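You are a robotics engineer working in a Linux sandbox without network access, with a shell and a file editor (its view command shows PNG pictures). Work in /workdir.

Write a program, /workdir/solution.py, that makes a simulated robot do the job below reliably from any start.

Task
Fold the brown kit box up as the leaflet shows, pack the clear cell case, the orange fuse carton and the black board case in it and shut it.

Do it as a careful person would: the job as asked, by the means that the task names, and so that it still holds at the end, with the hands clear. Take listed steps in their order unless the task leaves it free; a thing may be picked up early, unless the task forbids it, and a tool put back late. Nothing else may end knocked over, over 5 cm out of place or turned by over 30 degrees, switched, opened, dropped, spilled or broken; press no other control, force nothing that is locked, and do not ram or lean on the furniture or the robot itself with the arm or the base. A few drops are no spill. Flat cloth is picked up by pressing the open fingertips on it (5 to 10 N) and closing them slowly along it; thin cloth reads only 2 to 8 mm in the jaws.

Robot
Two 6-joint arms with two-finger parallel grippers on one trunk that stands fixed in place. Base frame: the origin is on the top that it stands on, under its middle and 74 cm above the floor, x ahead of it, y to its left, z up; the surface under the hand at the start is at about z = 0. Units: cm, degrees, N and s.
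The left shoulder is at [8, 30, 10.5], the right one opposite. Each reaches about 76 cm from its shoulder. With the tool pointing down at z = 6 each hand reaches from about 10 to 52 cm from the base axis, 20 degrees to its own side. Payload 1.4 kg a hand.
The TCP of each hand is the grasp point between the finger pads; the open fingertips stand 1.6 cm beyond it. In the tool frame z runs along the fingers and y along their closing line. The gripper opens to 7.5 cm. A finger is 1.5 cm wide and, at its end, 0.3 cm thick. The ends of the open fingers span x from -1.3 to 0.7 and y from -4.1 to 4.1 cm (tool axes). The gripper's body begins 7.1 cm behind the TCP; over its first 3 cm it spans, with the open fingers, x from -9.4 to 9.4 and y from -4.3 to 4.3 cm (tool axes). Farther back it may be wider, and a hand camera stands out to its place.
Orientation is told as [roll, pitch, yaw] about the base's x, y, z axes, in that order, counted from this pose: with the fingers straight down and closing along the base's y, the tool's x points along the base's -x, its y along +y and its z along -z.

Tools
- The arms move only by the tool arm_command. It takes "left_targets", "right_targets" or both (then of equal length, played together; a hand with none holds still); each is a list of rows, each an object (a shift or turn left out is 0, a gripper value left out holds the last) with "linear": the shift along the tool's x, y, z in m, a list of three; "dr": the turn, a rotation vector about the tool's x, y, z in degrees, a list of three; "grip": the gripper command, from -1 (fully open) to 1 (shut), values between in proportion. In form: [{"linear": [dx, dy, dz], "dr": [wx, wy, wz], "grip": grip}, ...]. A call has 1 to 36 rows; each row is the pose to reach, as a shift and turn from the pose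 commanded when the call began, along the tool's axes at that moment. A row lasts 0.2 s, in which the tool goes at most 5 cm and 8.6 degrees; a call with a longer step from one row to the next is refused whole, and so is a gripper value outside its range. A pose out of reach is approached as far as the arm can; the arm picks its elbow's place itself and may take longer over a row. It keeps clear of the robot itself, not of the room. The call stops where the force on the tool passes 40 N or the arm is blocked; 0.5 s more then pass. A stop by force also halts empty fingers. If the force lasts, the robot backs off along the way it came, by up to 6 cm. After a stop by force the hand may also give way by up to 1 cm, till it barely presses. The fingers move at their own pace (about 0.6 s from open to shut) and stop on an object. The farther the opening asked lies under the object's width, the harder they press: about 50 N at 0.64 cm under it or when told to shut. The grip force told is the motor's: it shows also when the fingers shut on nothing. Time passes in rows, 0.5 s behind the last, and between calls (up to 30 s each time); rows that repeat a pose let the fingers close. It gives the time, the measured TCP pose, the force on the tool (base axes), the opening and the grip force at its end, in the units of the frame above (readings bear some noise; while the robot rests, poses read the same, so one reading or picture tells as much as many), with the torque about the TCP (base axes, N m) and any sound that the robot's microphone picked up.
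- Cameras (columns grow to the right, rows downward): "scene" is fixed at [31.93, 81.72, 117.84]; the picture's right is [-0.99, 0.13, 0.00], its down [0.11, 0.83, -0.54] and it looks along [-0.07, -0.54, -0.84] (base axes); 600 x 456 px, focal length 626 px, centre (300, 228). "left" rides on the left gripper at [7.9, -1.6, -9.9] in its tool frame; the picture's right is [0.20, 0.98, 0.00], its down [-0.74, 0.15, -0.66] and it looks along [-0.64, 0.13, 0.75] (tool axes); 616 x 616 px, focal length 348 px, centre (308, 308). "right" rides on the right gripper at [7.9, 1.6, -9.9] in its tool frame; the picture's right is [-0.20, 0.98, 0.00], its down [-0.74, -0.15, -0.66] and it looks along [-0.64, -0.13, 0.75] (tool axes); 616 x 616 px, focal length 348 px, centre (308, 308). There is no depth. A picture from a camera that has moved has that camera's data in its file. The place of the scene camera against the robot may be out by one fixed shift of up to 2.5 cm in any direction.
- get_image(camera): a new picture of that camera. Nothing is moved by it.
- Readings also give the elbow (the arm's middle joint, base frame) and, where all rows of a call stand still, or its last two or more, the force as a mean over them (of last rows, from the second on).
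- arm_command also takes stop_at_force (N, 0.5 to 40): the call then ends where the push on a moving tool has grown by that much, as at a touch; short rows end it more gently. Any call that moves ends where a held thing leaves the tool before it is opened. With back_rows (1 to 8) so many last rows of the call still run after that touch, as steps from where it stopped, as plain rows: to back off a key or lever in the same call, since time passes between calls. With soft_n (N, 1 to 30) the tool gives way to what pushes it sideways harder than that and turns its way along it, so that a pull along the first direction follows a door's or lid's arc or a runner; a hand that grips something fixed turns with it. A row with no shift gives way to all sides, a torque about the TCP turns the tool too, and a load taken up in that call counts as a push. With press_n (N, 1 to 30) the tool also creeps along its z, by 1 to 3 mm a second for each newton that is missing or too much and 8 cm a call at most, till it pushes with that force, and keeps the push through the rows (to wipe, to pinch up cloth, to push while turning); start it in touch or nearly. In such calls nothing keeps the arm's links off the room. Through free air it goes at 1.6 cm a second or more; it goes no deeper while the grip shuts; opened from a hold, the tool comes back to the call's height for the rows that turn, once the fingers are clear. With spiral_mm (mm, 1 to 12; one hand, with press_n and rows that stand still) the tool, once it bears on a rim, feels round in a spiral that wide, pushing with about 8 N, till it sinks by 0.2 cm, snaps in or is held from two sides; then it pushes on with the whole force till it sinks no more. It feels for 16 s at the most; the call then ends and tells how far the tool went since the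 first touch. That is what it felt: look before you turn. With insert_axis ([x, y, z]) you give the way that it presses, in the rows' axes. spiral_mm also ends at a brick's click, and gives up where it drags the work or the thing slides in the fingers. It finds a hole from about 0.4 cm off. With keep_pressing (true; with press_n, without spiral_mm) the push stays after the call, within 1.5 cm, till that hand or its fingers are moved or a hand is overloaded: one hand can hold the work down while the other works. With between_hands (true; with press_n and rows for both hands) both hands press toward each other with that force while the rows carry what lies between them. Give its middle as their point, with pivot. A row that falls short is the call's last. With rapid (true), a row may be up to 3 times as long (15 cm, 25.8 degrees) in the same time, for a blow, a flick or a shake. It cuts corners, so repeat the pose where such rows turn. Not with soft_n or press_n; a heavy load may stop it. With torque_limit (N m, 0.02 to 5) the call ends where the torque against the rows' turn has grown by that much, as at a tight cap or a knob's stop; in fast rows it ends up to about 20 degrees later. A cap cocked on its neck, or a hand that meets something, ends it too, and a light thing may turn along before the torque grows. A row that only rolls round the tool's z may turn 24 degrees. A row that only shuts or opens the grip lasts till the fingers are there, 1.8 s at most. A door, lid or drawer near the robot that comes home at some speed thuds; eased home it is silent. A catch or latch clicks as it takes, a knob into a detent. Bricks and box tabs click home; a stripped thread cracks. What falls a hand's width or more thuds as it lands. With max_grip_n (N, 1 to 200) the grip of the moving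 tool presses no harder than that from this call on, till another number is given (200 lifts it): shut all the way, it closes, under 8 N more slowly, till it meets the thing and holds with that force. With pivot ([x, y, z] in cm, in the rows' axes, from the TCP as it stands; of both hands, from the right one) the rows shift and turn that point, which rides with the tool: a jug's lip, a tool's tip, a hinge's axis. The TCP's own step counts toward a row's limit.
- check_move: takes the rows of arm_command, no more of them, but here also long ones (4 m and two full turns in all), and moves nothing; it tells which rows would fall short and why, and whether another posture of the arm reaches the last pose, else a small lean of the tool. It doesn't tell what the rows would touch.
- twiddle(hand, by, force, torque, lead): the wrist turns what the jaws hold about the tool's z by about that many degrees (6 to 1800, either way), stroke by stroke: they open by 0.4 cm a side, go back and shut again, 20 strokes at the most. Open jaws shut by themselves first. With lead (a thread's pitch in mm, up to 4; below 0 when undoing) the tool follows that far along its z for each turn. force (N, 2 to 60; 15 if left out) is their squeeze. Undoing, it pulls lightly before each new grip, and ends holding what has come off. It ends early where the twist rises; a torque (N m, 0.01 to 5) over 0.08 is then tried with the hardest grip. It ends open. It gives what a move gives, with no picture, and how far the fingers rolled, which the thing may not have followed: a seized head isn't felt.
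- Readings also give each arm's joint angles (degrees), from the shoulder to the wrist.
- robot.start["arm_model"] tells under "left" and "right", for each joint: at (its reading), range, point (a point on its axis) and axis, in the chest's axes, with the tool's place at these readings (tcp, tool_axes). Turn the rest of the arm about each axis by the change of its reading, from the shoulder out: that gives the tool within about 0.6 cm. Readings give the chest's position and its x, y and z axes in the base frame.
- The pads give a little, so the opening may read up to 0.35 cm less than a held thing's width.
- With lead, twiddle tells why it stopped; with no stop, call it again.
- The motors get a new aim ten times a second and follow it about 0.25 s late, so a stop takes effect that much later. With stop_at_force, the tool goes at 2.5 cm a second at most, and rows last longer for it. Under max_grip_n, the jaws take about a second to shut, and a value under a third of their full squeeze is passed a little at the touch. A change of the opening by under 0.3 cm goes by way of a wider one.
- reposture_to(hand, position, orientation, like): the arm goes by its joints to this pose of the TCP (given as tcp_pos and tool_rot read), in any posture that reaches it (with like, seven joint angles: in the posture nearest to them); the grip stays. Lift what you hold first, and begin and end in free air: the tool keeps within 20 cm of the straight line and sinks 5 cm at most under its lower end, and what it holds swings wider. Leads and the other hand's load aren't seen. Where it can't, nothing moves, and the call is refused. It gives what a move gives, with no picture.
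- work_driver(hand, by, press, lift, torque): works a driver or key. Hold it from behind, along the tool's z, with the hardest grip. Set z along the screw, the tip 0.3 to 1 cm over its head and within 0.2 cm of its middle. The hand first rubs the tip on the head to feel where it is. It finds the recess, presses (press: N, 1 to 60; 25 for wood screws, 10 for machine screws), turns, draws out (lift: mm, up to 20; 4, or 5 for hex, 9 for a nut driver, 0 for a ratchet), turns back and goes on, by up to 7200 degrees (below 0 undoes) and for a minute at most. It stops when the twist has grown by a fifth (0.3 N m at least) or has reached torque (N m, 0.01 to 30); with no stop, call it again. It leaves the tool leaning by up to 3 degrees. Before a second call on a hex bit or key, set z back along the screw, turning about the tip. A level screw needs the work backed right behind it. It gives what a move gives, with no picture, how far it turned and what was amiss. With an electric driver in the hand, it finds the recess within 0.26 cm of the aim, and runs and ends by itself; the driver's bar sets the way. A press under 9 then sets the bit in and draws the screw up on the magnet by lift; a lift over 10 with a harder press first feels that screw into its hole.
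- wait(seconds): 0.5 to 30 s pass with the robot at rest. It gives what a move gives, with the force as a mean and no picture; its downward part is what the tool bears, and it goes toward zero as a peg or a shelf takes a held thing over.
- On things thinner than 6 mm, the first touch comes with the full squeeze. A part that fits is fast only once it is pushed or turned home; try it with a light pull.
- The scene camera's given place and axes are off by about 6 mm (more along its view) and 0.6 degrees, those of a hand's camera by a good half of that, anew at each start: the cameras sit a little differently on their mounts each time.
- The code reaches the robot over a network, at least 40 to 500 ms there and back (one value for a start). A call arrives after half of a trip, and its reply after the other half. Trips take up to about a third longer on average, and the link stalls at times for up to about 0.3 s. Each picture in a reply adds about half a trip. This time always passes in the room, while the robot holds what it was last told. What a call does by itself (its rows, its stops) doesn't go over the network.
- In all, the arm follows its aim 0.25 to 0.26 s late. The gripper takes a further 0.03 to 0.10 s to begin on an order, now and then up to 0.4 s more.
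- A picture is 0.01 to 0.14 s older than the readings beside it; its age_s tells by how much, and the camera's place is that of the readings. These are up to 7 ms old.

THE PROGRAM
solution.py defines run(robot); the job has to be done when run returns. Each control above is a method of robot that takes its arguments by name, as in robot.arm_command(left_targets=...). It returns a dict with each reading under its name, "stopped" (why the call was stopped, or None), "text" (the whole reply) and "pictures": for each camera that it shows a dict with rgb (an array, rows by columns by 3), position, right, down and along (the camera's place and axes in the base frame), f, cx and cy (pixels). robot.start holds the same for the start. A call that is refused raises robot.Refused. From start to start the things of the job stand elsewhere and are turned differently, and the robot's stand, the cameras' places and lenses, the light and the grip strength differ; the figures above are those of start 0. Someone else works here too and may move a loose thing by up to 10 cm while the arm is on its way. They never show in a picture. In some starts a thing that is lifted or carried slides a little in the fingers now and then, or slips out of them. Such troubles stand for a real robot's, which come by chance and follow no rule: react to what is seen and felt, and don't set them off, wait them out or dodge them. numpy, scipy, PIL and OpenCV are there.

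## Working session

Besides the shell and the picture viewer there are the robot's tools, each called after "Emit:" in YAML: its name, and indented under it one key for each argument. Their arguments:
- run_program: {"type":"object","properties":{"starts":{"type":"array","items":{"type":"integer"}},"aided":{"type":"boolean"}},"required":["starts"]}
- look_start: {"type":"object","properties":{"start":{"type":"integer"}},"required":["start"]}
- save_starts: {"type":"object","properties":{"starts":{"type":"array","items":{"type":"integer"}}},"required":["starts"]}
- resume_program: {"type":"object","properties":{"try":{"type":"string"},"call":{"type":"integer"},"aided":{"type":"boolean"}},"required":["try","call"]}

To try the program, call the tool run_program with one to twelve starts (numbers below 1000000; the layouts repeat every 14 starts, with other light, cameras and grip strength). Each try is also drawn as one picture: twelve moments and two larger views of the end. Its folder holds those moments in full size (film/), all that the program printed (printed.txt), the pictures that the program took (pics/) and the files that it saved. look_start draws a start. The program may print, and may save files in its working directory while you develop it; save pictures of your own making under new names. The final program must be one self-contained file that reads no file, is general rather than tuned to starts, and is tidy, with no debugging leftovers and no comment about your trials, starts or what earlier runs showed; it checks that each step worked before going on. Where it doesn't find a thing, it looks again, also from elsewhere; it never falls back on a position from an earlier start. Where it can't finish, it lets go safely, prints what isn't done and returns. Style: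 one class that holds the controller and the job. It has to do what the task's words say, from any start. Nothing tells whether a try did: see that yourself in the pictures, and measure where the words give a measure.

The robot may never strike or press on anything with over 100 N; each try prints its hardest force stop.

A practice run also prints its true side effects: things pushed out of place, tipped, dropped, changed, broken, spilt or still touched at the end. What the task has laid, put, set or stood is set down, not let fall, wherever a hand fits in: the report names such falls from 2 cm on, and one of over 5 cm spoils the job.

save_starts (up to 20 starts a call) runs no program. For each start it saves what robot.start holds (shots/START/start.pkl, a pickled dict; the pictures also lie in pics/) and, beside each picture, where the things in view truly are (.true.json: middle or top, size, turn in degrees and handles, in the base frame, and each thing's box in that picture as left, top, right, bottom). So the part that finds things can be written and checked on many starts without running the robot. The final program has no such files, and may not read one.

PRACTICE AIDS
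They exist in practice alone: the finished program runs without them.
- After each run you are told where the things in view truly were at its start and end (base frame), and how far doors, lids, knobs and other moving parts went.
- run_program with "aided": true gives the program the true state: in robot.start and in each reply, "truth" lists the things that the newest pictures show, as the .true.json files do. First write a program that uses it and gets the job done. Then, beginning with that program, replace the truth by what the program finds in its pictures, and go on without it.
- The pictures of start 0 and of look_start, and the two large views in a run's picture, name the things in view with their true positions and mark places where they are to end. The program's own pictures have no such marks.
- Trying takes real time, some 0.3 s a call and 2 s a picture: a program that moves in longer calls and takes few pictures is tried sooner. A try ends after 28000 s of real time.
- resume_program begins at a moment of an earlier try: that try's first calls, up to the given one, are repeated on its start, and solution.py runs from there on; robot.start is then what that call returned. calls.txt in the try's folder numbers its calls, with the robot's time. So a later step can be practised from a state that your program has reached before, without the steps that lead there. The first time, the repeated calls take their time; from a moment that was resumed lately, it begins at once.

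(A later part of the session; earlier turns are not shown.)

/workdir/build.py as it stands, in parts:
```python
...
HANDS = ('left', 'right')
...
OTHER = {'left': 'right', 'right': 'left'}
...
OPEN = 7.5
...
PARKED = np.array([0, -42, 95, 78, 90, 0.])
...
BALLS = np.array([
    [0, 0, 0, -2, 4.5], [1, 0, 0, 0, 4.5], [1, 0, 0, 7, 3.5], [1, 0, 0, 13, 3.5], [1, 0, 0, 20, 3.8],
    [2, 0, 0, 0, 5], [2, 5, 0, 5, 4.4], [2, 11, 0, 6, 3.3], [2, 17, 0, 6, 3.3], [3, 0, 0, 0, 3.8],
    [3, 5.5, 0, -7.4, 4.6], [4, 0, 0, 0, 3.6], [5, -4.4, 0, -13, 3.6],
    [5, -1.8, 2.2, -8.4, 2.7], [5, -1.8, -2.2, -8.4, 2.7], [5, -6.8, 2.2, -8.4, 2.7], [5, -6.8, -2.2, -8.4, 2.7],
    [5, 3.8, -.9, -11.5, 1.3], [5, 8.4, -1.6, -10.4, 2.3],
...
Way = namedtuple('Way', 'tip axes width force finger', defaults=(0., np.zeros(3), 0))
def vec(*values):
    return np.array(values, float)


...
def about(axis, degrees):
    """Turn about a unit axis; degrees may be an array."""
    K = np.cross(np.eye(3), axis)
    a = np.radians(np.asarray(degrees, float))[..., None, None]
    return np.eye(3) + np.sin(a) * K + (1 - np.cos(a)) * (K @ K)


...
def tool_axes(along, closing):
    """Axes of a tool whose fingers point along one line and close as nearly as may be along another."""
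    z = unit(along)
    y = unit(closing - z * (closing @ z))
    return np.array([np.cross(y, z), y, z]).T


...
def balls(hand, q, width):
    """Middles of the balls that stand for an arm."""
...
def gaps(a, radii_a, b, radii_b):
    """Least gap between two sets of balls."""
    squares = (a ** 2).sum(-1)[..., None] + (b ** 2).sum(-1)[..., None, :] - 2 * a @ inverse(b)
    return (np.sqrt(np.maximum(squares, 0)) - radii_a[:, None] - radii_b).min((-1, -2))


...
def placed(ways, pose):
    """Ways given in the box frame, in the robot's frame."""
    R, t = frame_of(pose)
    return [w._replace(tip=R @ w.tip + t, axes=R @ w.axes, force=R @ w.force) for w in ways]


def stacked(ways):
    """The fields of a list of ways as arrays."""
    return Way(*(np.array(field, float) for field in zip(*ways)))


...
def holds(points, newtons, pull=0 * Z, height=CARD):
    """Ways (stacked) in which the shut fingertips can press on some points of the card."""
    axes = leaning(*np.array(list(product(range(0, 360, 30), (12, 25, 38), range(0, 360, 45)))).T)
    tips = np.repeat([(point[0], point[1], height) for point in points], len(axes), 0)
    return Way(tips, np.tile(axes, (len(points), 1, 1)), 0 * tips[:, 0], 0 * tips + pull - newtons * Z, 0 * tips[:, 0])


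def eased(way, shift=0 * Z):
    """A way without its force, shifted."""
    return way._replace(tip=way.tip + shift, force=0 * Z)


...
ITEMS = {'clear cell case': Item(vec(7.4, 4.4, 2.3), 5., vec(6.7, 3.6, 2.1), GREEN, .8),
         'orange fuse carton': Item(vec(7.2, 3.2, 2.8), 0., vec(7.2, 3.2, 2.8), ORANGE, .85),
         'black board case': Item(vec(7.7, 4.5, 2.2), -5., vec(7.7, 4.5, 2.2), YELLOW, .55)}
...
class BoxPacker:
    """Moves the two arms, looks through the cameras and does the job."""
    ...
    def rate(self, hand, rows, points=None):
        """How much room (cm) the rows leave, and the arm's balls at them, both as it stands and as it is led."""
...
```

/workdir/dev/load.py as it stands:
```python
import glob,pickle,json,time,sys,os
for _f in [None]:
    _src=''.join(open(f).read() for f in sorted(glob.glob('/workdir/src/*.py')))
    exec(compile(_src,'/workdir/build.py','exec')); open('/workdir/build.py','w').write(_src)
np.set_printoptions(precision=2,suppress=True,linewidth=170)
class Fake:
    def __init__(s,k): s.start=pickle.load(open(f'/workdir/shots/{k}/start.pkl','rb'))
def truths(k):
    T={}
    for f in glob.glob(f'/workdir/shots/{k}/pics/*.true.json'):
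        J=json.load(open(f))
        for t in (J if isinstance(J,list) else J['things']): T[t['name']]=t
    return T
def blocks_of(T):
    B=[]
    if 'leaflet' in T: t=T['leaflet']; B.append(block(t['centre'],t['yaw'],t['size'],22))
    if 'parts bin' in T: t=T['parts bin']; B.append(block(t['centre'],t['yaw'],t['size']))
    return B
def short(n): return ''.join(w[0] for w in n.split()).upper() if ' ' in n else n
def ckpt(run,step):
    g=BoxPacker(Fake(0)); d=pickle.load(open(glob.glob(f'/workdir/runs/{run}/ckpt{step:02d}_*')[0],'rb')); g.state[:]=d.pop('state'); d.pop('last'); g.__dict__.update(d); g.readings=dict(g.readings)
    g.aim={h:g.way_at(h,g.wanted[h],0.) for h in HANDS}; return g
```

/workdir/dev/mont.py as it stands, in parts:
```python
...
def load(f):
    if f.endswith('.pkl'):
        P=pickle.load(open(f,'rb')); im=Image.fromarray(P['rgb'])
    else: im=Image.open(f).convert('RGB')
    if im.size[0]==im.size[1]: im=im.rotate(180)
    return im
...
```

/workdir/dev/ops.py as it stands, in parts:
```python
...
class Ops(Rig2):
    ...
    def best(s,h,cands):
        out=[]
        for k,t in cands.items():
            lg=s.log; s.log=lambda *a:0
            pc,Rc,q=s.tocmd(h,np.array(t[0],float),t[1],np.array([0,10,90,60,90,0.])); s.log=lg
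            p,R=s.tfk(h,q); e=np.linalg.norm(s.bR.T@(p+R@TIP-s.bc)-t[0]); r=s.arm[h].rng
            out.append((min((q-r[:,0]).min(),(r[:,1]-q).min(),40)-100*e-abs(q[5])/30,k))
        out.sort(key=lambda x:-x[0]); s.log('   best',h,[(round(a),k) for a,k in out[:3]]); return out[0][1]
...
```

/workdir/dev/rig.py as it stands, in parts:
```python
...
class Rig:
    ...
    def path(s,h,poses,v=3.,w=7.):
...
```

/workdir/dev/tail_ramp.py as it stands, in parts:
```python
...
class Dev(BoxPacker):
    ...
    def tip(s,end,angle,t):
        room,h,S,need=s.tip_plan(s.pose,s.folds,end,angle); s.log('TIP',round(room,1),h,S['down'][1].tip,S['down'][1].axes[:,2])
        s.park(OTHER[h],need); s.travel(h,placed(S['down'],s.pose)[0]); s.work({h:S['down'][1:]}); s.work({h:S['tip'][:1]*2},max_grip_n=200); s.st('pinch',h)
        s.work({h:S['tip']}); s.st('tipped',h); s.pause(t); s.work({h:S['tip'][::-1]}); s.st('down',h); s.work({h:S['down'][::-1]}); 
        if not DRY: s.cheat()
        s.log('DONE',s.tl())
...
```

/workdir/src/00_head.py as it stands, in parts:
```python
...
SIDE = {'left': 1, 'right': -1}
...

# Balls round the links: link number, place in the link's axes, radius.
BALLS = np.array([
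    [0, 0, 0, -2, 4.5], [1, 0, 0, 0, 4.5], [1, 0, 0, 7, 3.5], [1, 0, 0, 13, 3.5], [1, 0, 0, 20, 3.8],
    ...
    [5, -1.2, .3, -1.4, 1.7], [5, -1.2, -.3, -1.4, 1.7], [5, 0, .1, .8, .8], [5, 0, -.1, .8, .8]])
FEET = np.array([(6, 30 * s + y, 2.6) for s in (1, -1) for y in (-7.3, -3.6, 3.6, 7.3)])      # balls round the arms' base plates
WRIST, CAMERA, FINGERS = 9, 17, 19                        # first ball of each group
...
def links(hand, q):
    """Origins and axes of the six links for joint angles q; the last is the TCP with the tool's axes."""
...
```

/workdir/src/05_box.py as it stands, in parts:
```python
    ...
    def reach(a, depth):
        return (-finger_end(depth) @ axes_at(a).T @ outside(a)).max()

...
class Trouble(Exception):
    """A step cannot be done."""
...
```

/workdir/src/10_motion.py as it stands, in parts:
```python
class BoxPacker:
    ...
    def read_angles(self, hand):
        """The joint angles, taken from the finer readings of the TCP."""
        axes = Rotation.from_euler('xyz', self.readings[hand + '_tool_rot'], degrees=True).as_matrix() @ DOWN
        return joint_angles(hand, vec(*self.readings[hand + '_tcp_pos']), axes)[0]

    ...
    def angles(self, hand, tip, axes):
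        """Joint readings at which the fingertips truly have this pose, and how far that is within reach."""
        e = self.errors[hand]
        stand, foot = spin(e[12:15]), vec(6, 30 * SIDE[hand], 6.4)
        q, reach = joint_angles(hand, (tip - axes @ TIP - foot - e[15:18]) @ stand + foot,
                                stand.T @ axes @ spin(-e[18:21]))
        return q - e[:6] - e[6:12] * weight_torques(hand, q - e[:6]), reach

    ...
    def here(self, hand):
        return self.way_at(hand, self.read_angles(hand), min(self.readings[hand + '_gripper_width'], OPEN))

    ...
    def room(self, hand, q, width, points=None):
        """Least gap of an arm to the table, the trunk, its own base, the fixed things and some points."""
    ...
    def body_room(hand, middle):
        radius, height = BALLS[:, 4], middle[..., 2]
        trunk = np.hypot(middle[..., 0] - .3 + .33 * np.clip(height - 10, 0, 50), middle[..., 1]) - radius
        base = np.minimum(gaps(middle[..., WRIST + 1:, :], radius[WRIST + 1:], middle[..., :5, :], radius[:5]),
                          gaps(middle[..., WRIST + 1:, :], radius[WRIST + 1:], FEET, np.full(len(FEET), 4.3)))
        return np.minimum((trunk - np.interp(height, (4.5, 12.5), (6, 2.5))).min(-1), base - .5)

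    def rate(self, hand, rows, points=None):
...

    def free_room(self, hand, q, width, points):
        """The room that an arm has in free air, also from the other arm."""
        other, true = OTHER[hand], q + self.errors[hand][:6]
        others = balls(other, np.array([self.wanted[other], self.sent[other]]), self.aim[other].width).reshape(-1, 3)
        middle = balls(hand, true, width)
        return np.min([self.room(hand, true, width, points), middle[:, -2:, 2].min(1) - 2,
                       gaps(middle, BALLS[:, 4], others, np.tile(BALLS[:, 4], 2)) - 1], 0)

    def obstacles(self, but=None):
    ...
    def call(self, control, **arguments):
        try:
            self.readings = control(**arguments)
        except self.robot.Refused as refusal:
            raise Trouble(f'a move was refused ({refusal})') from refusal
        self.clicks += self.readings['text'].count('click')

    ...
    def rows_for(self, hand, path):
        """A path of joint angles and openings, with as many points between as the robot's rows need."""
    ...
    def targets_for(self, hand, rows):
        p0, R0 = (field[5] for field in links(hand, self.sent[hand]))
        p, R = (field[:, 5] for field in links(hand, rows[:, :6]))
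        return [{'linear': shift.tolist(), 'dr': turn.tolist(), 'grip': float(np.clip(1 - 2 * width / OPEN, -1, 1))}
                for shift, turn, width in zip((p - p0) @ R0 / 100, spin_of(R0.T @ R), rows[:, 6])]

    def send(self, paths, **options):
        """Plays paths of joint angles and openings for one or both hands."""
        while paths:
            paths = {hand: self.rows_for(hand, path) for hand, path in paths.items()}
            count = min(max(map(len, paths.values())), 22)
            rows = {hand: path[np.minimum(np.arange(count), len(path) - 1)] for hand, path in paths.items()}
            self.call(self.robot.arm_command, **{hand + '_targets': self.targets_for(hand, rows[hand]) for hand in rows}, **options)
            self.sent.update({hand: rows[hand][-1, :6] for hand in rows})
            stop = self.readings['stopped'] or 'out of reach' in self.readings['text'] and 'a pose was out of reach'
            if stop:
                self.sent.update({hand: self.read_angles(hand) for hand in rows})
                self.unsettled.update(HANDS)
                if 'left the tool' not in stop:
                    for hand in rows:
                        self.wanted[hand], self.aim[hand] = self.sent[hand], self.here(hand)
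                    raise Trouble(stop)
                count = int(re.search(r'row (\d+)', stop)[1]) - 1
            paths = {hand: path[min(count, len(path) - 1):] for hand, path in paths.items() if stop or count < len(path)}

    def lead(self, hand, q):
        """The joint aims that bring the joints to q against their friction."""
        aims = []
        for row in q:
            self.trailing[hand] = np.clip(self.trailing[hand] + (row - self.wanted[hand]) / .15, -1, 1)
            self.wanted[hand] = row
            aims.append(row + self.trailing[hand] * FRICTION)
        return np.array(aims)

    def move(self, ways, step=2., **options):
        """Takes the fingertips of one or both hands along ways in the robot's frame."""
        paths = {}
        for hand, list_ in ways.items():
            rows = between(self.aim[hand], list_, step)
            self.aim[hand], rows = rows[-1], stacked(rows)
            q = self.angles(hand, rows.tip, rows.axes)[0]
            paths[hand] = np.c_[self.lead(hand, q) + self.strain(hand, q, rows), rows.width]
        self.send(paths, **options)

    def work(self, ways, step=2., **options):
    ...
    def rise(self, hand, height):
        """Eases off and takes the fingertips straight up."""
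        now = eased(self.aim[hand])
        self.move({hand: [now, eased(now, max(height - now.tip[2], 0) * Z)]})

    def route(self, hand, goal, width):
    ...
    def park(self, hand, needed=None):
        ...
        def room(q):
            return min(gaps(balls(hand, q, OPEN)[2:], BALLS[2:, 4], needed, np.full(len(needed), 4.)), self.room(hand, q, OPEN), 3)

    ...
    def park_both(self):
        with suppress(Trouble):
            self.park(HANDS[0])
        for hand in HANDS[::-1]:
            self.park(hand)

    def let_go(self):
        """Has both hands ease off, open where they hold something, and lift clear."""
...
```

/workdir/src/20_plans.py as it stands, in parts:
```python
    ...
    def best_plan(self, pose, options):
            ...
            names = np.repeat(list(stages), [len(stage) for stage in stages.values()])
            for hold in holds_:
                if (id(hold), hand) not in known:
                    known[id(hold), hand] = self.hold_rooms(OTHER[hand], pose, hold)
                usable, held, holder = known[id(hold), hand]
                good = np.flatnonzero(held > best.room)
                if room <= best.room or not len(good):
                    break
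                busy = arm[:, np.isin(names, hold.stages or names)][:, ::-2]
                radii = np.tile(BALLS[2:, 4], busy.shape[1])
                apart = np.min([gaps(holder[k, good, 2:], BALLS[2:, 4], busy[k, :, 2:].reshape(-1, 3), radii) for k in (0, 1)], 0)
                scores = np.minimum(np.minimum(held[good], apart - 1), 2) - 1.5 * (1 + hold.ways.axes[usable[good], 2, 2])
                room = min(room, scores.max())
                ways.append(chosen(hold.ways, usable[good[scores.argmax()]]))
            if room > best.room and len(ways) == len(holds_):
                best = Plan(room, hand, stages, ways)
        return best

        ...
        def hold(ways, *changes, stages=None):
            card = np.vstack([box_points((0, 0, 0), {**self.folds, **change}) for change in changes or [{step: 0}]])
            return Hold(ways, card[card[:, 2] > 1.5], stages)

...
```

```bash
cd /workdir; grep -E "^#(148|149|150|151) " runs/075_start12/log.txt | cut -c1-200; grep -E "^#(120|121|122|123|241|242|243|244) " runs/075_start10/log.txt | cut -c1-160; echo; for k in 0 1 2 4 5 6 7 8 9 10 12 13; do echo -n "$k: "; grep -E " (lift|let go|sweep) [lr] |SAW [LR]S |LET GO|  down [lr].*" runs/075_start$k/log.txt | awk '/STEP/{exit} {print}' | grep -E "lift|let go|SAW [LR]S|blocked|40 N" | sed -E 's/^#[0-9]+ t[0-9]+ +//; s/ [lr] \[.*\|//; s/(SAW [LR]S [^ ]*).*/\1;/; s/±[0-9.]*//; s/ (box|tilt|[LR][FB]E).*//; s/LET GO.*blocked.*/BLOCKED/; s/LET GO.*40 N.*/40N/; s/let go/lg/; s/[LR]S=//' | tr '\n' ' ' | cut -c1-420; echo; done
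```

```text
#148 t267   bite r [-3.1 10.4  0.3] e[-0.1 -0.4  0.1] F[-4. 23.  3.] w4.6 | 
#149 t271     ! ['stops so far: 1', 'stopped in row 18 (right hand): the arm was blocked (hand on something outside); the commanded pose is now the measured one'] [1.0, -0.4, 0.0] [-0.7, -0.8, 0.9]
#149 t271 LET GO Trouble('stopped in row 18 (right hand): the arm was blocked (hand on something outside); the commanded pose is now the measured one')
#150 t274     ! ['stops so far: 1'] [0.0, 0.9, -1.0] [-0.4, -0.3, 0.3]
#151 t275     ! ['left hand out of reach, approached as far as the arm can: row 3 (row 3: joint 4 at its end (1 is at the shoulder); short by 1.0 cm and 0.0 degrees)', 'stops so far: 1'] [-2.7, 0.2, -
#120 t268   bite l [ -0.2 -10.3   0.4] e[-0.2  0.5  0.2] F[  0. -15.   7.] w4.7 | 
#121 t273     ! ['stops so far: 1', 'stopped in row 18 (left hand): the arm was blocked (hand on something outside); the commanded pose is now the measured one'
#121 t273 LET GO Trouble('stopped in row 18 (left hand): the arm was blocked (hand on something outside); the commanded pose is now the measured one')
#122 t274     ! ['stops so far: 1'] [-3.5, 9.9, -2.0] [1.1, -0.8, 2.5]
#123 t276     ! ['stops so far: 1'] [-0.8, 3.9, -3.5] [0.8, -0.8, 2.3]
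#241 t537     ! ['stops so far: 1'] [3.4, -10.4, 0.5] [2.9, -5.2, 26.6]
#241 t537   let go l [  0.1 -11.5   2.1] e[ 0.1  0.2 -0.4] F[ 2. 11.  0.] w4.5 | RS=7
#242 t539     ! ['stops so far: 2, the hardest at 40 N', 'stopped in row 5 (left hand): the force on the tool passed its limit at 40 N (the readings are from af
#242 t539 LET GO Trouble('stopped in row 5 (left hand): the force on the tool passed its limit at 40 N (the readings are from after the stop); the commanded pos
#243 t540     ! ['stops so far: 2, the hardest at 40 N'] [0.6, -1.7, 2.9] [0.9, -1.0, 3.8]
#244 t542     ! ['stops so far: 2, the hardest at 40 N'] [0.1, -1.7, -4.4] [1.3, 0.3, 3.5]

0: lift 18 lg 5 lift 25 SAW LS 90/93; lift 15 lg 2 lift 21 SAW RS 88/92; 

1: lift 13 lg -0 lift 14 SAW LS 11/1; lift 15 lg 3 lift 22 SAW LS 92/92; lift 21 lg 7 lift 30 SAW RS 88/92; 

2: lift 18 lg 5 lift 28 SAW RS 91/85; lift 16 lg 3 lift 21 SAW LS 84/85; SAW LS 87/86; 

4: 40N lift 15 lg -0 lift 14 SAW LS 1/0; lift 18 lg 6 lift 29 SAW LS 95/93; lift 18 lg 5 lift 24 SAW RS 95/94; 

5: lift 18 lg 5 lift 29 SAW LS 89/87; lift 19 lg 5 lift 30 SAW RS 89/94; 

6: 40N 

7: lift  lg  lift  lg  lift 25 SAW LS 87/88; lift 3 lg  lift 25 SAW RS 84/87; 

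8: lift 22 lg 8 lift 41 SAW RS 91/90; SAW LS 1/0; lift 15 lg 2 lift 20 SAW LS 81/85; SAW LS 91/86; 

9: lift  lg  lift  lg  lift 15 SAW LS 0/0; lift 17 lg 4 lift 21 SAW LS 87/87; lift 14 lg 0 lift 16 SAW RS 3/1; lift 18 lg 5 lift 24 SAW RS 87/86; 

10: lift 15 lg 1 lift 16 SAW LS 88/85; BLOCKED SAW RS 0/-0; lift 13 lg 0 lift 14 SAW RS 2/0; lift 14 lg 0 lift 17 SAW RS 2/2; lift 19 lg 7 40N SAW RS 7/7; lift 31 lg 14 lift 60 lg 42 lg 60 lg 60 lg 60 SAW RS 52/60; 

12: lift 16 lg 2 lift 19 SAW RS 88/92; BLOCKED SAW LS 2/2; lift 20 lg 6 lift 34 SAW LS 87/87; 

13: lift 18 lg 5 lift 35 SAW RS 92/87; lift 22 lg 7 lift 39 SAW LS 45/46; 
```

```bash
cd /workdir; for k in 4 6; do grep -v "^#[0-9]* t[0-9]*     ! \['stops so far: [0-9]*\(, the hardest at 40 N\)\?'\]" runs/075_start$k/log.txt | grep -B7 -A3 -m1 "LET GO.*40 N" | cut -c1-210; echo; done;  grep -c " slide [lr]" runs/075_start*/log.txt | tr '\n' ' '; grep -h -A5 " slide \(left\|right\) \[ *[-0-9.]* *0. *0.3\]" runs/075_start*/log.txt | grep -E " slide (left|right)|  see (scene|left|right)" | cut -c1-130 | head -40
```

```text
#45 t89 CAL right True [-0.2 -0.1  0.6  0.   1.6  0.7] [-0.  -0.5 -0.1  0.3  0.1 -0.  -0.   0.1 -0. ]
#45 t89   station left side 0.83 [ 14.5  15.  -50.8] cpu0.5
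#45 t89  slide left [4.5 0.  0.3] [-0.2 -0.2 -0.9] 17 [ 14.5  15.  -50.8]
#50 t105   see left True 34 1 d [ 0. -0.  0.] err [ 0.6 -0.   0.3] 
#51 t107   slide l [ 4.5 -0.   1.3] e[ 0. -0. -0.] F[-1. -0.  2.] w7.5 | box[ 25.3  29.6 -51. ]
#52 t109   slide l [4.7 0.1 0.5] e[0.2 0.1 0.2] F[ 0.  1. 12.] w7.5 | 
#54 t112     ! ['stops so far: 1, the hardest at 40 N', 'stopped in row 4 (left hand): the force on the tool passed its limit at 40 N (the readings are from after the stop); the commanded pose is now the mea'] 
#54 t112 LET GO Trouble('stopped in row 4 (left hand): the force on the tool passed its limit at 40 N (the readings are from after the stop); the commanded pose is now the measured one')
#62 t122   search scene True [ 23.7  27.5 -50.9] err [0.5 0.1 0.1]
#65 t127   see left True 68 0 d [ 0.2  0.  -0.3] err [ 0.6  0.1 -0.2] 
#65 t127 CAL left True [ 0.1  0.6  0.7 -2.9  0.5  1.3] [ 0.1 -1.9 -0.  -0.6 -0.1 -0.1  0.2 -0.   0.1]

#41 t87   see left True 83 0 d [-0.1  0.  -0.4] err [ 0.  -0.4 -1.2] 
#41 t87   station left side -0.34 [ 16.  -15.  -47.2] cpu1.2
#41 t87  slide left [4.5 0.  0.3] [ 0.  0. -1.] 32 [ 16.  -15.  -47.2]
#44 t96   see left True 44 2 d [-0.   0.1  0. ] err [ 0.  -0.3 -1.2] 
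#45 t99   slide l [4.5 0.2 1.3] e[0.  0.2 0. ] F[1. 1. 2.] w7.5 | 
#46 t101   slide l [4.4 0.1 0.4] e[-0.1  0.1  0.1] F[-2.  1. 11.] w7.5 | 
#53 t114     ! ['stops so far: 1, the hardest at 40 N', 'stopped in row 5 (left hand): the force on the tool passed its limit at 40 N (the readings are from after the stop); the commanded pose is now the mea'] 
#53 t114 LET GO Trouble('stopped in row 5 (left hand): the force on the tool passed its limit at 40 N (the readings are from after the stop); the commanded pose is now the measured one')
#54 t115     ! ['left hand out of reach, approached as far as the arm can: row 1 (row 1: joint 4 at its end (1 is at the shoulder); short by 2.1 cm and 4.0 degrees)', 'stops so far: 1, the hardest at 40 N'] [0.
#57 t118     ! ['left hand out of reach, approached as far as the arm can: row 1 (row 1: joint 4 at its end (1 is at the shoulder); short by 2.0 cm and 6.0 degrees)', 'stops so far: 1, the hardest at 40 N'] [0.
#59 t120     ! ['left hand out of reach, approached as far as the arm can: row 1 (row 1: joint 4 at its end (1 is at the shoulder); short by 1.9 cm and 6.0 degrees)', 'stops so far: 1, the hardest at 40 N'] [1.

runs/075_start0/log.txt:32 runs/075_start1/log.txt:52 runs/075_start10/log.txt:4 runs/075_start12/log.txt:44 runs/075_start13/log.txt:12 runs/075_start2/log.txt:36 runs/075_start4/log.txt:43 runs/075_start5/log.txt:47 runs/075_start6/log.txt:7 runs/075_start7/log.txt:35 runs/075_start8/log.txt:32 runs/075_start9/log.txt:31 #57 t102  slide left [4.5 0.  0.3] [ 0.  0. -1.] 6 [ 22.   16.5 -10. ]
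#63 t119   see left True 39 0 d [-0. -0. -0.] err [-0.3 -0.1  1. ] 
#70 t128   see scene True 134 0 d [-0.5 -0.4  0.6] err [-0.2 -0.2  0.9] 
#69 t133  slide left [4.5 0.  0.3] [ 0.  0. -1.] 18 [26.5 13.5 64.7]
#74 t146   see left True 42 0 d [-0.1  0.1  0.1] err [-1.1  0.5  0.8] 
#84 t162   see scene True 139 0 d [0.1 1.5 1.5] err [-0.9 -0.2  0. ] 
#86 t164  slide left [4.5 0.  0.3] [ 0.  0. -1.] 3 [26.5 13.5 66.5]
#89 t167   see left True 38 0 d [-0.  0.  0.] err [-0.9  0.2  0.5] 
#95 t177   see scene True 129 0 d [-0.1  0.   0.2] err [-0.8  0.1  0. ] 
#141 t271  slide left [4.5 0.  0.3] [ 0.  0. -1.] 5 [23.5  9.  66. ]
#144 t276   see left True 40 0 d [ 0.  -0.1  0.1] err [-0.9  0.1  0.1] 
#150 t286   see scene True 145 0 d [ 0.1  0.6 -0.7] err [-0.9 -0.2  0.2] 
#48 t83  slide left [4.5 0.  0.3] [ 0.  0. -1.] 12 [ 22.   18.  170.6]
#53 t96   see left True 44 0 d [-0.  -0.   0.1] err [-0.1  0.2 -0.3] 
#61 t107   see scene True 111 0 d [ 1.   2.8 -2.3] err [-0.3 -0.   0.4] 
#63 t108  slide left [4.5 0.  0.3] [ 0.  0. -1.] 4 [ 22.   18.  168.4]
#66 t111   see left True 44 0 d [-0. -0.  0.] err [-0.3  0.3  0.4] 
#72 t119   see scene True 112 0 d [ 0.2 -0.1 -0.6] err [-0.3  0.1  0.3] 
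#50 t106  slide left [4.5 0.  0.3] [ 0.  0. -1.] 10 [23.5 18.  10.4]
#54 t116   see left True 44 0 d [-0. -0. -0.] err [-1.5  0.1  1.3] 
#62 t127   see scene True 146 0 d [0.7 2.2 0.8] err [-1.2 -0.2  0.5] 
#64 t129  slide left [4.5 0.  0.3] [ 0.  0. -1.] 3 [23.5 18.  12.2]
#67 t132   see left True 45 1 d [0. 0. 0.] err [-1.4  0.   1.2] 
#73 t141   see scene True 146 0 d [ 0.3  0.6 -1.2] err [-1.2 -0.   0. ] 
#60 t133  slide left [4.5 0.  0.3] [ 0.  0. -1.] 13 [  28.    16.5 -113.3]
#65 t148   see left True 47 0 d [ 0.  -0.1 -0.1] err [-0.5  0.1 -0.3] 
#73 t160   see scene True 153 0 d [ 0.   2.9 -3.7] err [-0.4 -0.4 -0.1] 
#75 t162  slide left [4.5 0.  0.3] [ 0.  0. -1.] 4 [  28.    16.5 -116.9]
#78 t166   see left True 61 1 d [ 0.1  0.  -0.1] err [-0.5  0.1 -0. ] 
#84 t175   see scene True 148 0 d [ 0.5  0.2 -2.3] err [-0.5 -0.2 -0.1] 
#86 t176  slide left [4.5 0.  0.3] [ 0.  0. -1.] 4 [  28.   15. -118.]
#89 t180   see left True 62 0 d [ 0.  0. -0.] err [-0.5  0.1 -0.1] 
#95 t188   see scene True 146 0 d [ 0.5  0.2 -1.7] err [-0.5 -0.1  0.1] 
#45 t89  slide left [4.5 0.  0.3] [-0.2 -0.2 -0.9] 17 [ 14.5  15.  -50.8]
#50 t105   see left True 34 1 d [ 0. -0.  0.] err [ 0.6 -0.   0.3] 
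#117 t229  slide left [4.5 0.  0.3] [ 0.  0. -1.] 13 [ 16.   15.  -51.3]
#120 t235   see left True 47 0 d [ 0.  -0.   0.1] err [ 0.5  0.2 -0.2] 
#130 t250  slide left [4.5 0.  0.3] [ 0.  0. -1.] 5 [ 16.   15.  -49.2]
#133 t255   see left True 78 0 d [-0.  -0.1 -0.2] err [ 0.5  0.2 -0.4] 
#60 t113  slide left [4.5 0.  0.3] [ 0.  0. -1.] 12 [ 20.5  19.5 -40.5]
```

```bash
cd /workdir
cat > /tmp/g1.py <<'E'
exec(open('/workdir/dev/load.py').read())
for k in range(14):
    T=truths(k); g=BoxPacker(Fake(k)); g.blocks=blocks_of(T)
    for name in ITEMS:
        t=T.get(name)
        if not t: continue
        pose=vec(*t['centre'][:2],t['yaw']+90); size=ITEMS[name].size; out=[]
        for fam,(leans,sways,offs) in {'old':((-26,-13,0,13,26),(0,),(0,)),'lean':(range(-40,41,10),(0,),(0,)),'off':(range(-40,41,10),(0,),(-1.5,0,1.5)),'sway':(range(-40,41,10),(-15,0,15),(-1.5,0,1.5))}.items():
            P=list(product((1,-1),leans,sways,offs)); G=[Way(vec(o,0,max(.9,size[2]-1.6)),about(X,s)@about(Y,l)@tool_axes(-Z,c*Y),OPEN) for c,l,s,o in P]
            for h in HANDS:
                r=np.min([g.rate(h,stacked(placed([eased(w,z*Z) for w in G],pose)))[0] for z in (0,5.5)],0)
                if r.max()>-3: out.append(f"{fam}{h[0]} {r.max():.1f}"+(f"{P[r.argmax()]}" if fam=='sway' else '')+f"/{(r>.3).sum()}")
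        if not any(o.startswith('old') and float(o.split()[1].split('/')[0])>1.5 and int(o.split('/')[1])>2 for o in out): print(k,name.split()[1],pose.round(),*out)
E
python3 /tmp/g1.py
```

```text
0 board [  9. -11. -76.] oldl 0.2/0 oldr 0.0/0 leanl 0.2/0 leanr 0.3/0 offl 1.1/2 offr 0.9/1 swayl 2.4(1, -10, -15, 0)/11 swayr 2.4(-1, 0, -15, 1.5)/9
1 cell [52. 60. 64.] leanl 4.4/2 offl 4.4/6 swayl 4.4(1, -30, 0, 0)/17
1 fuse [54. 50. 65.] oldl 4.8/1 leanl 4.7/2 offl 4.7/7 swayl 4.7(1, -30, 0, 1.5)/21
2 board [ 0. 18. -5.] oldl -0.2/0 oldr -0.5/0 leanl -0.0/0 leanr -0.9/0 offl 1.3/6 offr 0.5/1 swayl 1.3(-1, -30, 0, -1.5)/16 swayr 1.1(-1, 10, 15, -1.5)/5
3 fuse [56. 49. 91.] oldl 0.6/1 leanl 1.5/1 offl 1.5/3 swayl 3.5(1, -10, -15, 1.5)/29
4 fuse [ 52.  43. 100.] oldl 0.0/0 leanl 0.1/0 offl 0.7/2 swayl 3.5(-1, 20, -15, 1.5)/45
5 cell [ 53.  42. 211.] oldl 4.6/2 leanl 4.5/4 offl 4.5/11 swayl 4.5(-1, 20, 0, -1.5)/32
5 board [12. 16.  1.] oldl 1.3/4 oldr 1.0/1 leanl 1.4/5 leanr 0.9/2 offl 2.7/12 offr 1.7/5 swayl 2.7(1, 20, 0, 1.5)/35 swayr 2.8(1, 0, 15, 1.5)/25
6 cell [54. 50. 45.] oldl 4.5/1 leanl 4.4/3 offl 4.6/8 swayl 4.6(1, -20, 0, -1.5)/24
6 board [10. 17. 45.] oldl -2.9/0 leanl -2.9/0 leanr -3.0/0 offl -2.0/0 offr -1.9/0 swayl -1.5(-1, -30, -15, -1.5)/0 swayr -1.3(1, -40, 15, -1.5)/0
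7 cell [52. 34. 49.] oldl 4.6/2 leanl 4.5/4 offl 4.6/12 swayl 4.6(1, -10, 0, -1.5)/36
8 cell [50. 37. 10.] oldl 4.6/2 leanl 4.6/4 offl 4.6/12 swayl 4.6(1, -10, 0, 0)/36
8 fuse [ 44.  60. 205.] oldl 4.8/2 leanl 4.9/3 offl 4.9/10 swayl 4.9(-1, 20, 0, -1.5)/31
8 board [  5.  14. -34.] oldl 0.0/0 oldr 0.5/2 leanl 0.1/0 leanr 0.5/3 offl 1.3/5 offr 1.6/9 swayl 1.4(1, 20, -15, 1.5)/12 swayr 1.6(1, 20, 0, 1.5)/17
9 cell [  1. -12. 238.] oldl 0.6/1 oldr 1.3/1 leanl 0.6/1 leanr 1.4/3 offl 0.9/3 offr 1.5/7 swayl 1.1(1, -20, -15, -1.5)/6 swayr 2.3(-1, 30, 15, 1.5)/25
9 fuse [ 20.  22. -24.] oldl 2.9/2 leanl 2.9/3 offl 3.6/10 swayl 3.6(1, 10, 0, 1.5)/31 swayr 3.7(-1, 10, 15, 1.5)/33
11 fuse [ 52.  32. 229.] oldl 2.9/2 leanl 2.9/4 offl 3.5/12 swayl 3.5(-1, 20, 0, -1.5)/34
11 board [ 0. 13. 83.] oldl -0.7/0 oldr -1.0/0 leanl -0.3/0 leanr -1.0/0 offl -0.3/0 offr -0.1/0 swayl 1.4(-1, 10, -15, 0)/5 swayr 0.2(1, -10, -15, 1.5)/0
12 fuse [45. 48. 60.] oldl 4.9/2 leanl 4.9/4 offl 4.9/13 swayl 4.9(1, -10, 0, 1.5)/39
12 board [  9.   9. -43.] oldl 1.4/5 oldr 1.2/4 leanl 1.3/8 leanr 1.3/7 offl 1.9/24 offr 1.5/21 swayl 2.5(1, 0, -15, 1.5)/46 swayr 2.4(-1, 40, -15, 1.5)/39
13 cell [ 44.  53. 182.] oldl 4.6/2 leanl 4.6/4 offl 4.6/13 swayl 4.6(-1, 10, 0, -1.5)/38
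13 fuse [58. 43. -5.] oldl 4.8/1 leanl 4.7/2 offl 4.7/7 swayl 4.7(1, -30, 0, 1.5)/22
```

```bash
cd /workdir; cat > /tmp/g2.py <<'E'
exec(open('/workdir/dev/load.py').read())
for k,name in ((6,'black board case'),(2,'black board case'),(11,'black board case'),(8,'black board case')):
    T=truths(k); g=BoxPacker(Fake(k)); g.blocks=blocks_of(T)
    t=T[name]; pose=vec(*t['centre'][:2],t['yaw']+90); size=ITEMS[name].size
    P=list(product((1,-1),range(-50,51,10),(-25,-15,0,15,25),(-2.5,-1.5,0,1.5,2.5))); G=[Way(vec(o,0,max(.9,size[2]-1.6)),about(X,s)@about(Y,l)@tool_axes(-Z,c*Y),6.2) for c,l,s,o in P]
    for h in HANDS:
        r,arm=g.rate(h,stacked(placed(G,pose))); r=np.minimum(r,g.rate(h,stacked(placed([eased(w,4*Z) for w in G],pose)))[0])
        o=np.max([gaps(arm[0],BALLS[:,4],balls(OTHER[h],PARKED+vec(t,0,0,0,0,0),0.),BALLS[:,4]+1) for t in (0,-30,-60,-90)],0)
        print(k,h,[(P[i],round(float(r[i]),1),round(float(o[i]),1)) for i in np.argsort(-np.minimum(r,o))[:4]])
        H=holds([pose[:2]],4,height=size[2]); r,arm=g.rate(h,H); o=np.max([gaps(arm[0],BALLS[:,4],balls(OTHER[h],PARKED+vec(t,0,0,0,0,0),0.),BALLS[:,4]+1) for t in (0,-30,-60,-90)],0)
        print('   drag',np.minimum(r,o).max().round(1),(np.minimum(r,o)>1).sum())
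E
python3 /tmp/g2.py; ls shots/6/pics
```

```text
6 left [((-1, -30, -25, -2.5), -0.4, 29.2), ((-1, -20, -15, -2.5), -0.6, 28.0), ((-1, -10, 25, -2.5), -0.6, 20.6), ((-1, 0, 25, -2.5), -0.7, 22.6)]
   drag 0.9 0
6 right [((1, -10, 25, -2.5), -0.4, 5.2), ((1, -30, 15, -2.5), -0.7, 5.3), ((1, -20, 25, -2.5), -0.7, 5.6), ((1, -20, 15, -2.5), -0.7, 4.3)]
   drag 1.2 19
2 left [((-1, -20, 0, -2.5), 2.3, 38.1), ((-1, 0, 25, -2.5), 2.2, 28.9), ((-1, -10, 15, -2.5), 2.2, 32.7), ((-1, -10, 0, -2.5), 2.2, 36.9)]
   drag 1.9 48
2 right [((-1, 20, 15, -2.5), 2.1, 2.9), ((-1, 30, 25, -2.5), 2.0, 5.5), ((-1, 30, 15, -2.5), 1.4, 3.4), ((-1, 20, 25, -1.5), 1.3, 5.4)]
   drag 1.9 13
11 left [((-1, 10, -25, 0), 2.5, 30.6), ((-1, 0, -25, 1.5), 2.4, 29.3), ((-1, 20, -25, -2.5), 2.0, 31.0), ((-1, 0, -25, 2.5), 1.9, 30.3)]
   drag 5.2 84
11 right [((1, -10, -15, 1.5), 0.2, 1.0), ((1, -20, -15, 2.5), -0.2, 2.3), ((1, -10, -15, 0), -0.2, 1.8), ((1, -20, -15, 1.5), -0.3, 3.2)]
   drag 3.7 28
8 left [((1, 20, 0, 2.5), 2.4, 24.8), ((1, 10, -15, 2.5), 2.3, 29.6), ((1, 10, 0, 2.5), 2.3, 24.7), ((1, 0, 0, 2.5), 2.2, 26.1)]
   drag 3.0 71
8 right [((1, 20, 0, 2.5), 2.6, 7.3), ((-1, 40, 0, 2.5), 2.2, 7.4), ((1, 20, 0, 1.5), 2.0, 6.8), ((-1, 30, 0, 2.5), 2.0, 6.5)]
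   drag 3.5 50
000_left.json
000_left.png
000_left.true.json
000_right.json
000_right.png
000_right.true.json
000_scene.json
000_scene.png
000_scene.true.json
```

```bash
cd /workdir; python3 - <<'E'
from PIL import Image
a=Image.open('shots/6/pics/000_scene.png').crop((250,130,560,380)).resize((775,625),Image.LANCZOS); b=Image.open('shots/11/pics/000_scene.png').crop((250,130,560,380)).resize((775,625),Image.LANCZOS)
m=Image.new('RGB',(1550,625)); m.paste(a,(0,0)); m.paste(b,(775,0)); m.save('/tmp/v.png')
E
```

```text
(no output)
```

View /tmp/v.png

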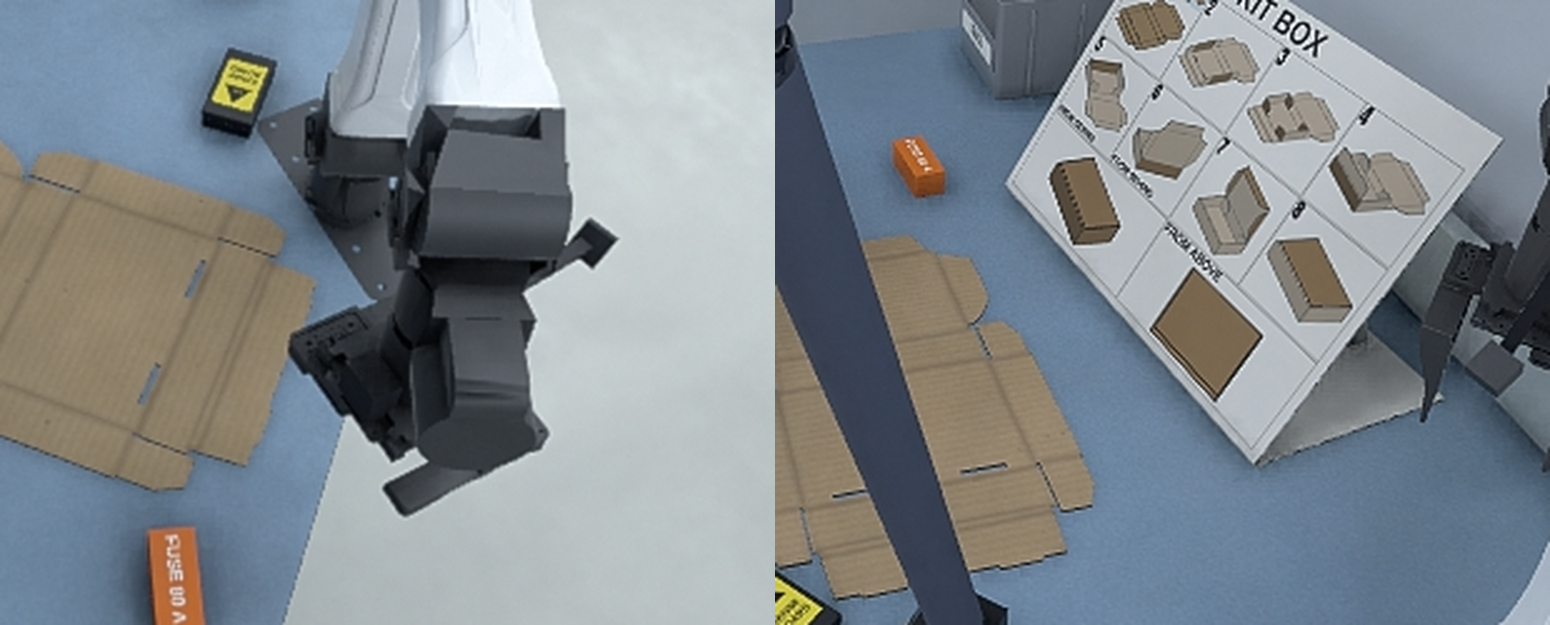

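```bash
cd /workdir; cp -r src /tmp/src_075; python3 - <<'E'
import re
def sub(f,a,b,n=1):
    s=open(f).read(); assert s.count(a)>=1,(f,a); assert n==0 or s.count(a)==n,(f,a,s.count(a)); open(f,'w').write(s.replace(a,b))
H='src/00_head.py'; M='src/10_motion.py'; P='src/20_plans.py'; B='src/05_box.py'; S='src/40_shift.py'; J='src/50_job.py'; V='src/35_views.py'
sub(H,"FEET = np.array(","BULK = BALLS[:, 4] + np.r_[0, .9, .7, .3, .4, 1.8, 1.4, .8, 1.1, 1.2, .6, np.zeros(10), .6, .6, np.zeros(4)]      # toward the other arm\nFEET = np.array(")
# other arm's shoulder
sub(M,"""        return np.minimum((trunk - np.interp(height, (4.5, 12.5), (6, 2.5))).min(-1), base - .5)
""","""        shoulder = np.linalg.norm(middle - vec(6, -30 * SIDE[hand], 9.5), axis=-1) - BULK - 6.5
        return np.minimum(np.minimum(trunk - np.interp(height, (4.5, 12.5), (6, 2.5)), shoulder).min(-1), base - .5)
""")
sub(M,'''    def free_room(self, hand, q, width, points):
        """The room that an arm has in free air, also from the other arm."""
        other, true = OTHER[hand], q + self.errors[hand][:6]
        others = balls(other, np.array([self.wanted[other], self.sent[other]]), self.aim[other].width).reshape(-1, 3)
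        middle = balls(hand, true, width)
        return np.min([self.room(hand, true, width, points), middle[:, -2:, 2].min(1) - 2,
                       gaps(middle, BALLS[:, 4], others, np.tile(BALLS[:, 4], 2)) - 1], 0)
''','''    def arms_apart(self, hand, q, width):
        other = OTHER[hand]
        others = balls(other, np.array([self.wanted[other], self.sent[other]]), self.aim[other].width).reshape(-1, 3)
        return gaps(balls(hand, q, width), BULK, others, np.tile(BULK, 2)) - .5

    def free_room(self, hand, q, width, points):
        """The room that an arm has in free air, also from the other arm."""
        true = q + self.errors[hand][:6]
        return np.min([self.room(hand, true, width, points), balls(hand, true, width)[:, -2:, 2].min(1) - 2,
                       self.arms_apart(hand, q, width)], 0)
''')
s=open(M).read(); a=s.index("    def send(self"); b=s.index("    def lead(self")
s=s[:a]+'''    def send(self, paths, **options):
        """Plays paths of joint angles and openings for one or both hands."""
        while paths:
            paths = {hand: self.rows_for(hand, path) for hand, path in paths.items()}
            count = min(max(map(len, paths.values())), 22)
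            rows = {hand: path[np.minimum(np.arange(count), len(path) - 1)] for hand, path in paths.items()}
            self.call(self.robot.arm_command, **{hand + '_targets': self.targets_for(hand, rows[hand]) for hand in rows}, **options)
            stop, short = self.readings['stopped'], re.findall(SHORT_ROW, self.readings['text'])
            if stop:
                holding = {hand: np.r_[self.sent[hand], self.aim[hand].width][None] for hand in HANDS}
                self.sent = {hand: self.read_angles(hand) for hand in HANDS}
                self.unsettled.update(HANDS)
                if 'left the tool' not in stop:
                    self.give_up(HANDS, stop)
                done = int(re.search(r'row (\\d+)', stop)[1]) - 1
                paths = {**holding, **{hand: path[min(done, len(path) - 1):] for hand, path in paths.items()}}
            elif short:
                self.fall_short(rows, short)
            else:
                self.sent.update({hand: rows[hand][-1, :6] for hand in rows})
                paths = {hand: path[count:] for hand, path in paths.items() if count < len(path)}

    def fall_short(self, rows, reports):
        """Works out where the aims have got to in a call that ended at a pose out of reach."""
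        last, missing = int(reports[0][1]), {hand: float(cm) for hand, _, cm in reports}
        for hand in rows:
            before, after = np.vstack([self.sent[hand], rows[hand][:, :6]])[last - 1:last + 1]
            length = np.linalg.norm(links(hand, after)[0][5] - links(hand, before)[0][5])
            self.sent[hand] = after + (before - after) * min(missing.get(hand, 0.) / (length + 1e-6), 1)
        self.unsettled.update(rows)
        self.give_up(rows, 'a pose was out of reach')

    def give_up(self, hands, reason):
        for hand in hands:
            self.wanted[hand], self.aim[hand] = self.read_angles(hand), self.here(hand)
        raise Trouble(reason)

'''+s[b:]
open(M,'w').write(s)
sub(H,"\n# Balls round the links","SHORT_ROW = r'(left|right) hand out of reach.*?row (\\d+).*?short by ([\\d.]+) cm'\n\n# Balls round the links")
sub(M,'''        """Eases off and takes the fingertips straight up."""
        now = eased(self.aim[hand])
        self.move({hand: [now, eased(now, max(height - now.tip[2], 0) * Z)]})
''','''        """Eases off and takes the fingertips straight up, as far as the other arm allows."""
        ways = [eased(self.aim[hand], up * Z) for up in np.linspace(0, max(height - self.aim[hand].tip[2], 0), 4)]
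        gap = self.arms_apart(hand, self.angles(hand, *stacked(ways)[:2])[0], ways[0].width)
        self.move({hand: ways[:np.argmin(np.r_[gap > min(gap[0] - .2, -.3), False])]})
''')
sub(M,"min(gaps(balls(hand, q, OPEN)[2:], BALLS[2:, 4], needed, np.full(len(needed), 4.)), self.room(hand, q, OPEN), 3)",
      "min(gaps(balls(hand, q, OPEN)[2:], BULK[2:], needed, np.full(len(needed), 5.)), self.room(hand, q, OPEN), 3)")
sub(M,'''            with suppress(Trouble):
                self.move({hand: [now] * 2}, 1.)
                self.rise(hand, max(7, min(now.tip[2] + 3, 13)))
''','''            with suppress(Trouble):
                self.move({hand: [now] * 2}, 1.)
        for hand in sorted(HANDS, key=lambda hand: -self.aim[hand].tip[2]):
            with suppress(Trouble):
                self.rise(hand, max(7, min(self.aim[hand].tip[2] + 3, 13)))
''')
sub(P,'''                busy = arm[:, np.isin(names, hold.stages or names)][:, ::-2]
                radii = np.tile(BALLS[2:, 4], busy.shape[1])
                apart = np.min([gaps(holder[k, good, 2:], BALLS[2:, 4], busy[k, :, 2:].reshape(-1, 3), radii) for k in (0, 1)], 0)
                scores = np.minimum(np.minimum(held[good], apart - 1), 2) - 1.5 * (1 + hold.ways.axes[usable[good], 2, 2])
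''','''                scores = np.minimum(held[good], 2)
                for k, row in product((0, 1), np.flatnonzero(np.isin(names, hold.stages or names))):
                    scores = np.minimum(scores, gaps(holder[k, good, 2:], BULK[2:], arm[k, row, 2:], BULK[2:]) - .5)
                    good, scores = good[scores >= min(best.room, scores.max())], scores[scores >= min(best.room, scores.max())]
                scores -= 1.5 * (1 + hold.ways.axes[usable[good], 2, 2])
''')
E
grep -n "def see_box" -A22 src/30_eyes.py; grep -n "def see_item" -A36 src/30_eyes.py; grep -n "def snap" -A22 src/30_eyes.py
```

```text
138:    def see_box(self, view, guesses=()):
139-        """Corrects the box by a picture. Tells whether it lies about where it was believed to; None if too little shows."""
140-        fit = self.fit_guesses(view, self.pose, vec(.05, .05, .1), guesses)
141-        if fit.wrong > .2 * fit.right + 3:
142-            moved = self.fit_guesses(view, self.pose, LOOSE, guesses)
143-            fit = moved if moved.right - moved.wrong > fit.right - fit.wrong + 15 else fit
144-        if fit.right >= 15 and fit.wrong < .5 * fit.right:
145-            self.accept(view, fit)
146-            return True
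147-        return None if fit.wrong < 15 else False
148-
149-    def search_box(self, view, middle, spans, guesses=()):
150-        """Searches a picture for the box, with its card's middle within some spans round a pose; tells whether it was found."""
151-        points = box_points((0, 0, 0), self.folds)[::3]
152-        offset, image = points[:, 0].mean(), cv2.blur(evidence(view, BROWN), (5, 5))
153-        poses = matches([(self.eye(view), image)], points - offset * X, np.ones(len(points)), middle, spans, (1.5, 1.5, 7.5), 4)
154-        fit = max((self.fit_guesses(view, pose - offset * heading(pose[2]), LOOSE, guesses) for pose in poses),
155-                  key=lambda f: f.right - f.wrong)
156-        found = fit.right >= 40 and fit.wrong < .2 * fit.right
157-        if found:
158-            self.accept(view, fit)
159-        return found
160-
234:    def see_item(self, name, view, floor=0.):
235-        """The pose of a thing in a picture and the share of it that shows there; a share of 0 where it doesn't."""
236-        item, eye, best = ITEMS[name], self.eye(view), (0., None)
237-        solid = np.array(list(product((-.5, .5), (-.5, .5), (0, 1)))) * item.seen + floor * Z
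238-        weights, own = evidence(view, item.sort, .4), view.sorts == item.sort
239-        weights[(view.sorts == BROWN) & ndimage.binary_dilation(own, iterations=3)] = .4
240-        parts, count = ndimage.label(cv2.morphologyEx(own.astype(np.uint8), cv2.MORPH_CLOSE, np.ones((5, 5))))
241-        sizes = np.bincount(parts[own], minlength=count + 1)
242-        for part in np.argsort(-sizes)[:4]:
243-            if not part or sizes[part] < 25:
244-                continue
245-            middle = np.argwhere(parts == part).mean(0)[::-1]
246-            place = cast(eye, middle[None], solid[-1, 2])[0]
247-            scale = eye.lens[0] / project(eye, place)[1]
248-            if sizes[part] < 4 * scale ** 2 or self.ground_room(place * vec(1, 1, 0), -2) < -1:
249-                continue
250-            low, high = np.maximum(middle - 8 * scale, 0).astype(int), (middle + 8 * scale).astype(int)
251-            window, near = np.s_[low[1]:high[1], low[0]:high[0]], eye._replace(lens=eye.lens - np.r_[0, low])
252-
253-            def covered(pose):
254-                R, t = frame_of(pose)
255-                return cover(np.zeros(weights[window].shape, np.uint8), near, [solid @ R.T + t])
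256-
257-            def score(pose):
258-                return np.vdot(covered(pose), weights[window])
259-
260-            start = max((vec(place[0], place[1], yaw) for yaw in range(0, 180, 15)), key=score)
261-            total, pose = climb(score, start, vec(.8, .8, 8), 5)
262-            R, t = frame_of(pose)
263-            area = cv2.contourArea(cv2.convexHull(project(eye, solid @ R.T + t)[0].astype(np.float32)))
264-            best = max(best, (total / area / item.share, pose), key=lambda b: b[0])
265-        return best
266-
27:    def snap(self, camera, picture=None):
28-        """Takes a picture and sorts its pixels."""
29-        if picture is None:
30-            if camera in HANDS:
31-                self.pause(.5)
32-            picture = self.robot.get_image(camera=camera)['pictures'][camera]
33-        mount = Eye(vec(*picture['position']), np.array([picture[axis] for axis in ('right', 'down', 'along')]).T,
34-                    vec(picture['f'], picture['cx'] - .5, picture['cy'] - .5))
35-        view = View(camera, None, None, mount, colours_of(np.asarray(picture['rgb'])), None)
36-        if camera in HANDS:
37-            q = self.read_angles(camera)
38-            tcp, R = (field[5] for field in links(camera, q))
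39-            view = view._replace(q=q, width=self.readings[camera + '_gripper_width'],
40-                                 mount=Eye(R.T @ (mount.origin - tcp), R.T @ mount.axes, mount.lens))
41-            self.last_views[camera] = view
42-            if view.width > 3 and self.readings[camera + '_gripper_force'] < 3:
43-                self.see_fingertips(view)
44-        shown = self.robot_in(view) == 0
45-        tints = self.tints.setdefault(camera, [])
46-        tints.append(table_colour(view.colours[shown]))
47-        tint, count = tints[-1]
48-        if count < 20000:
49-            tint = max(tints, key=lambda known: known[1])[0]
```

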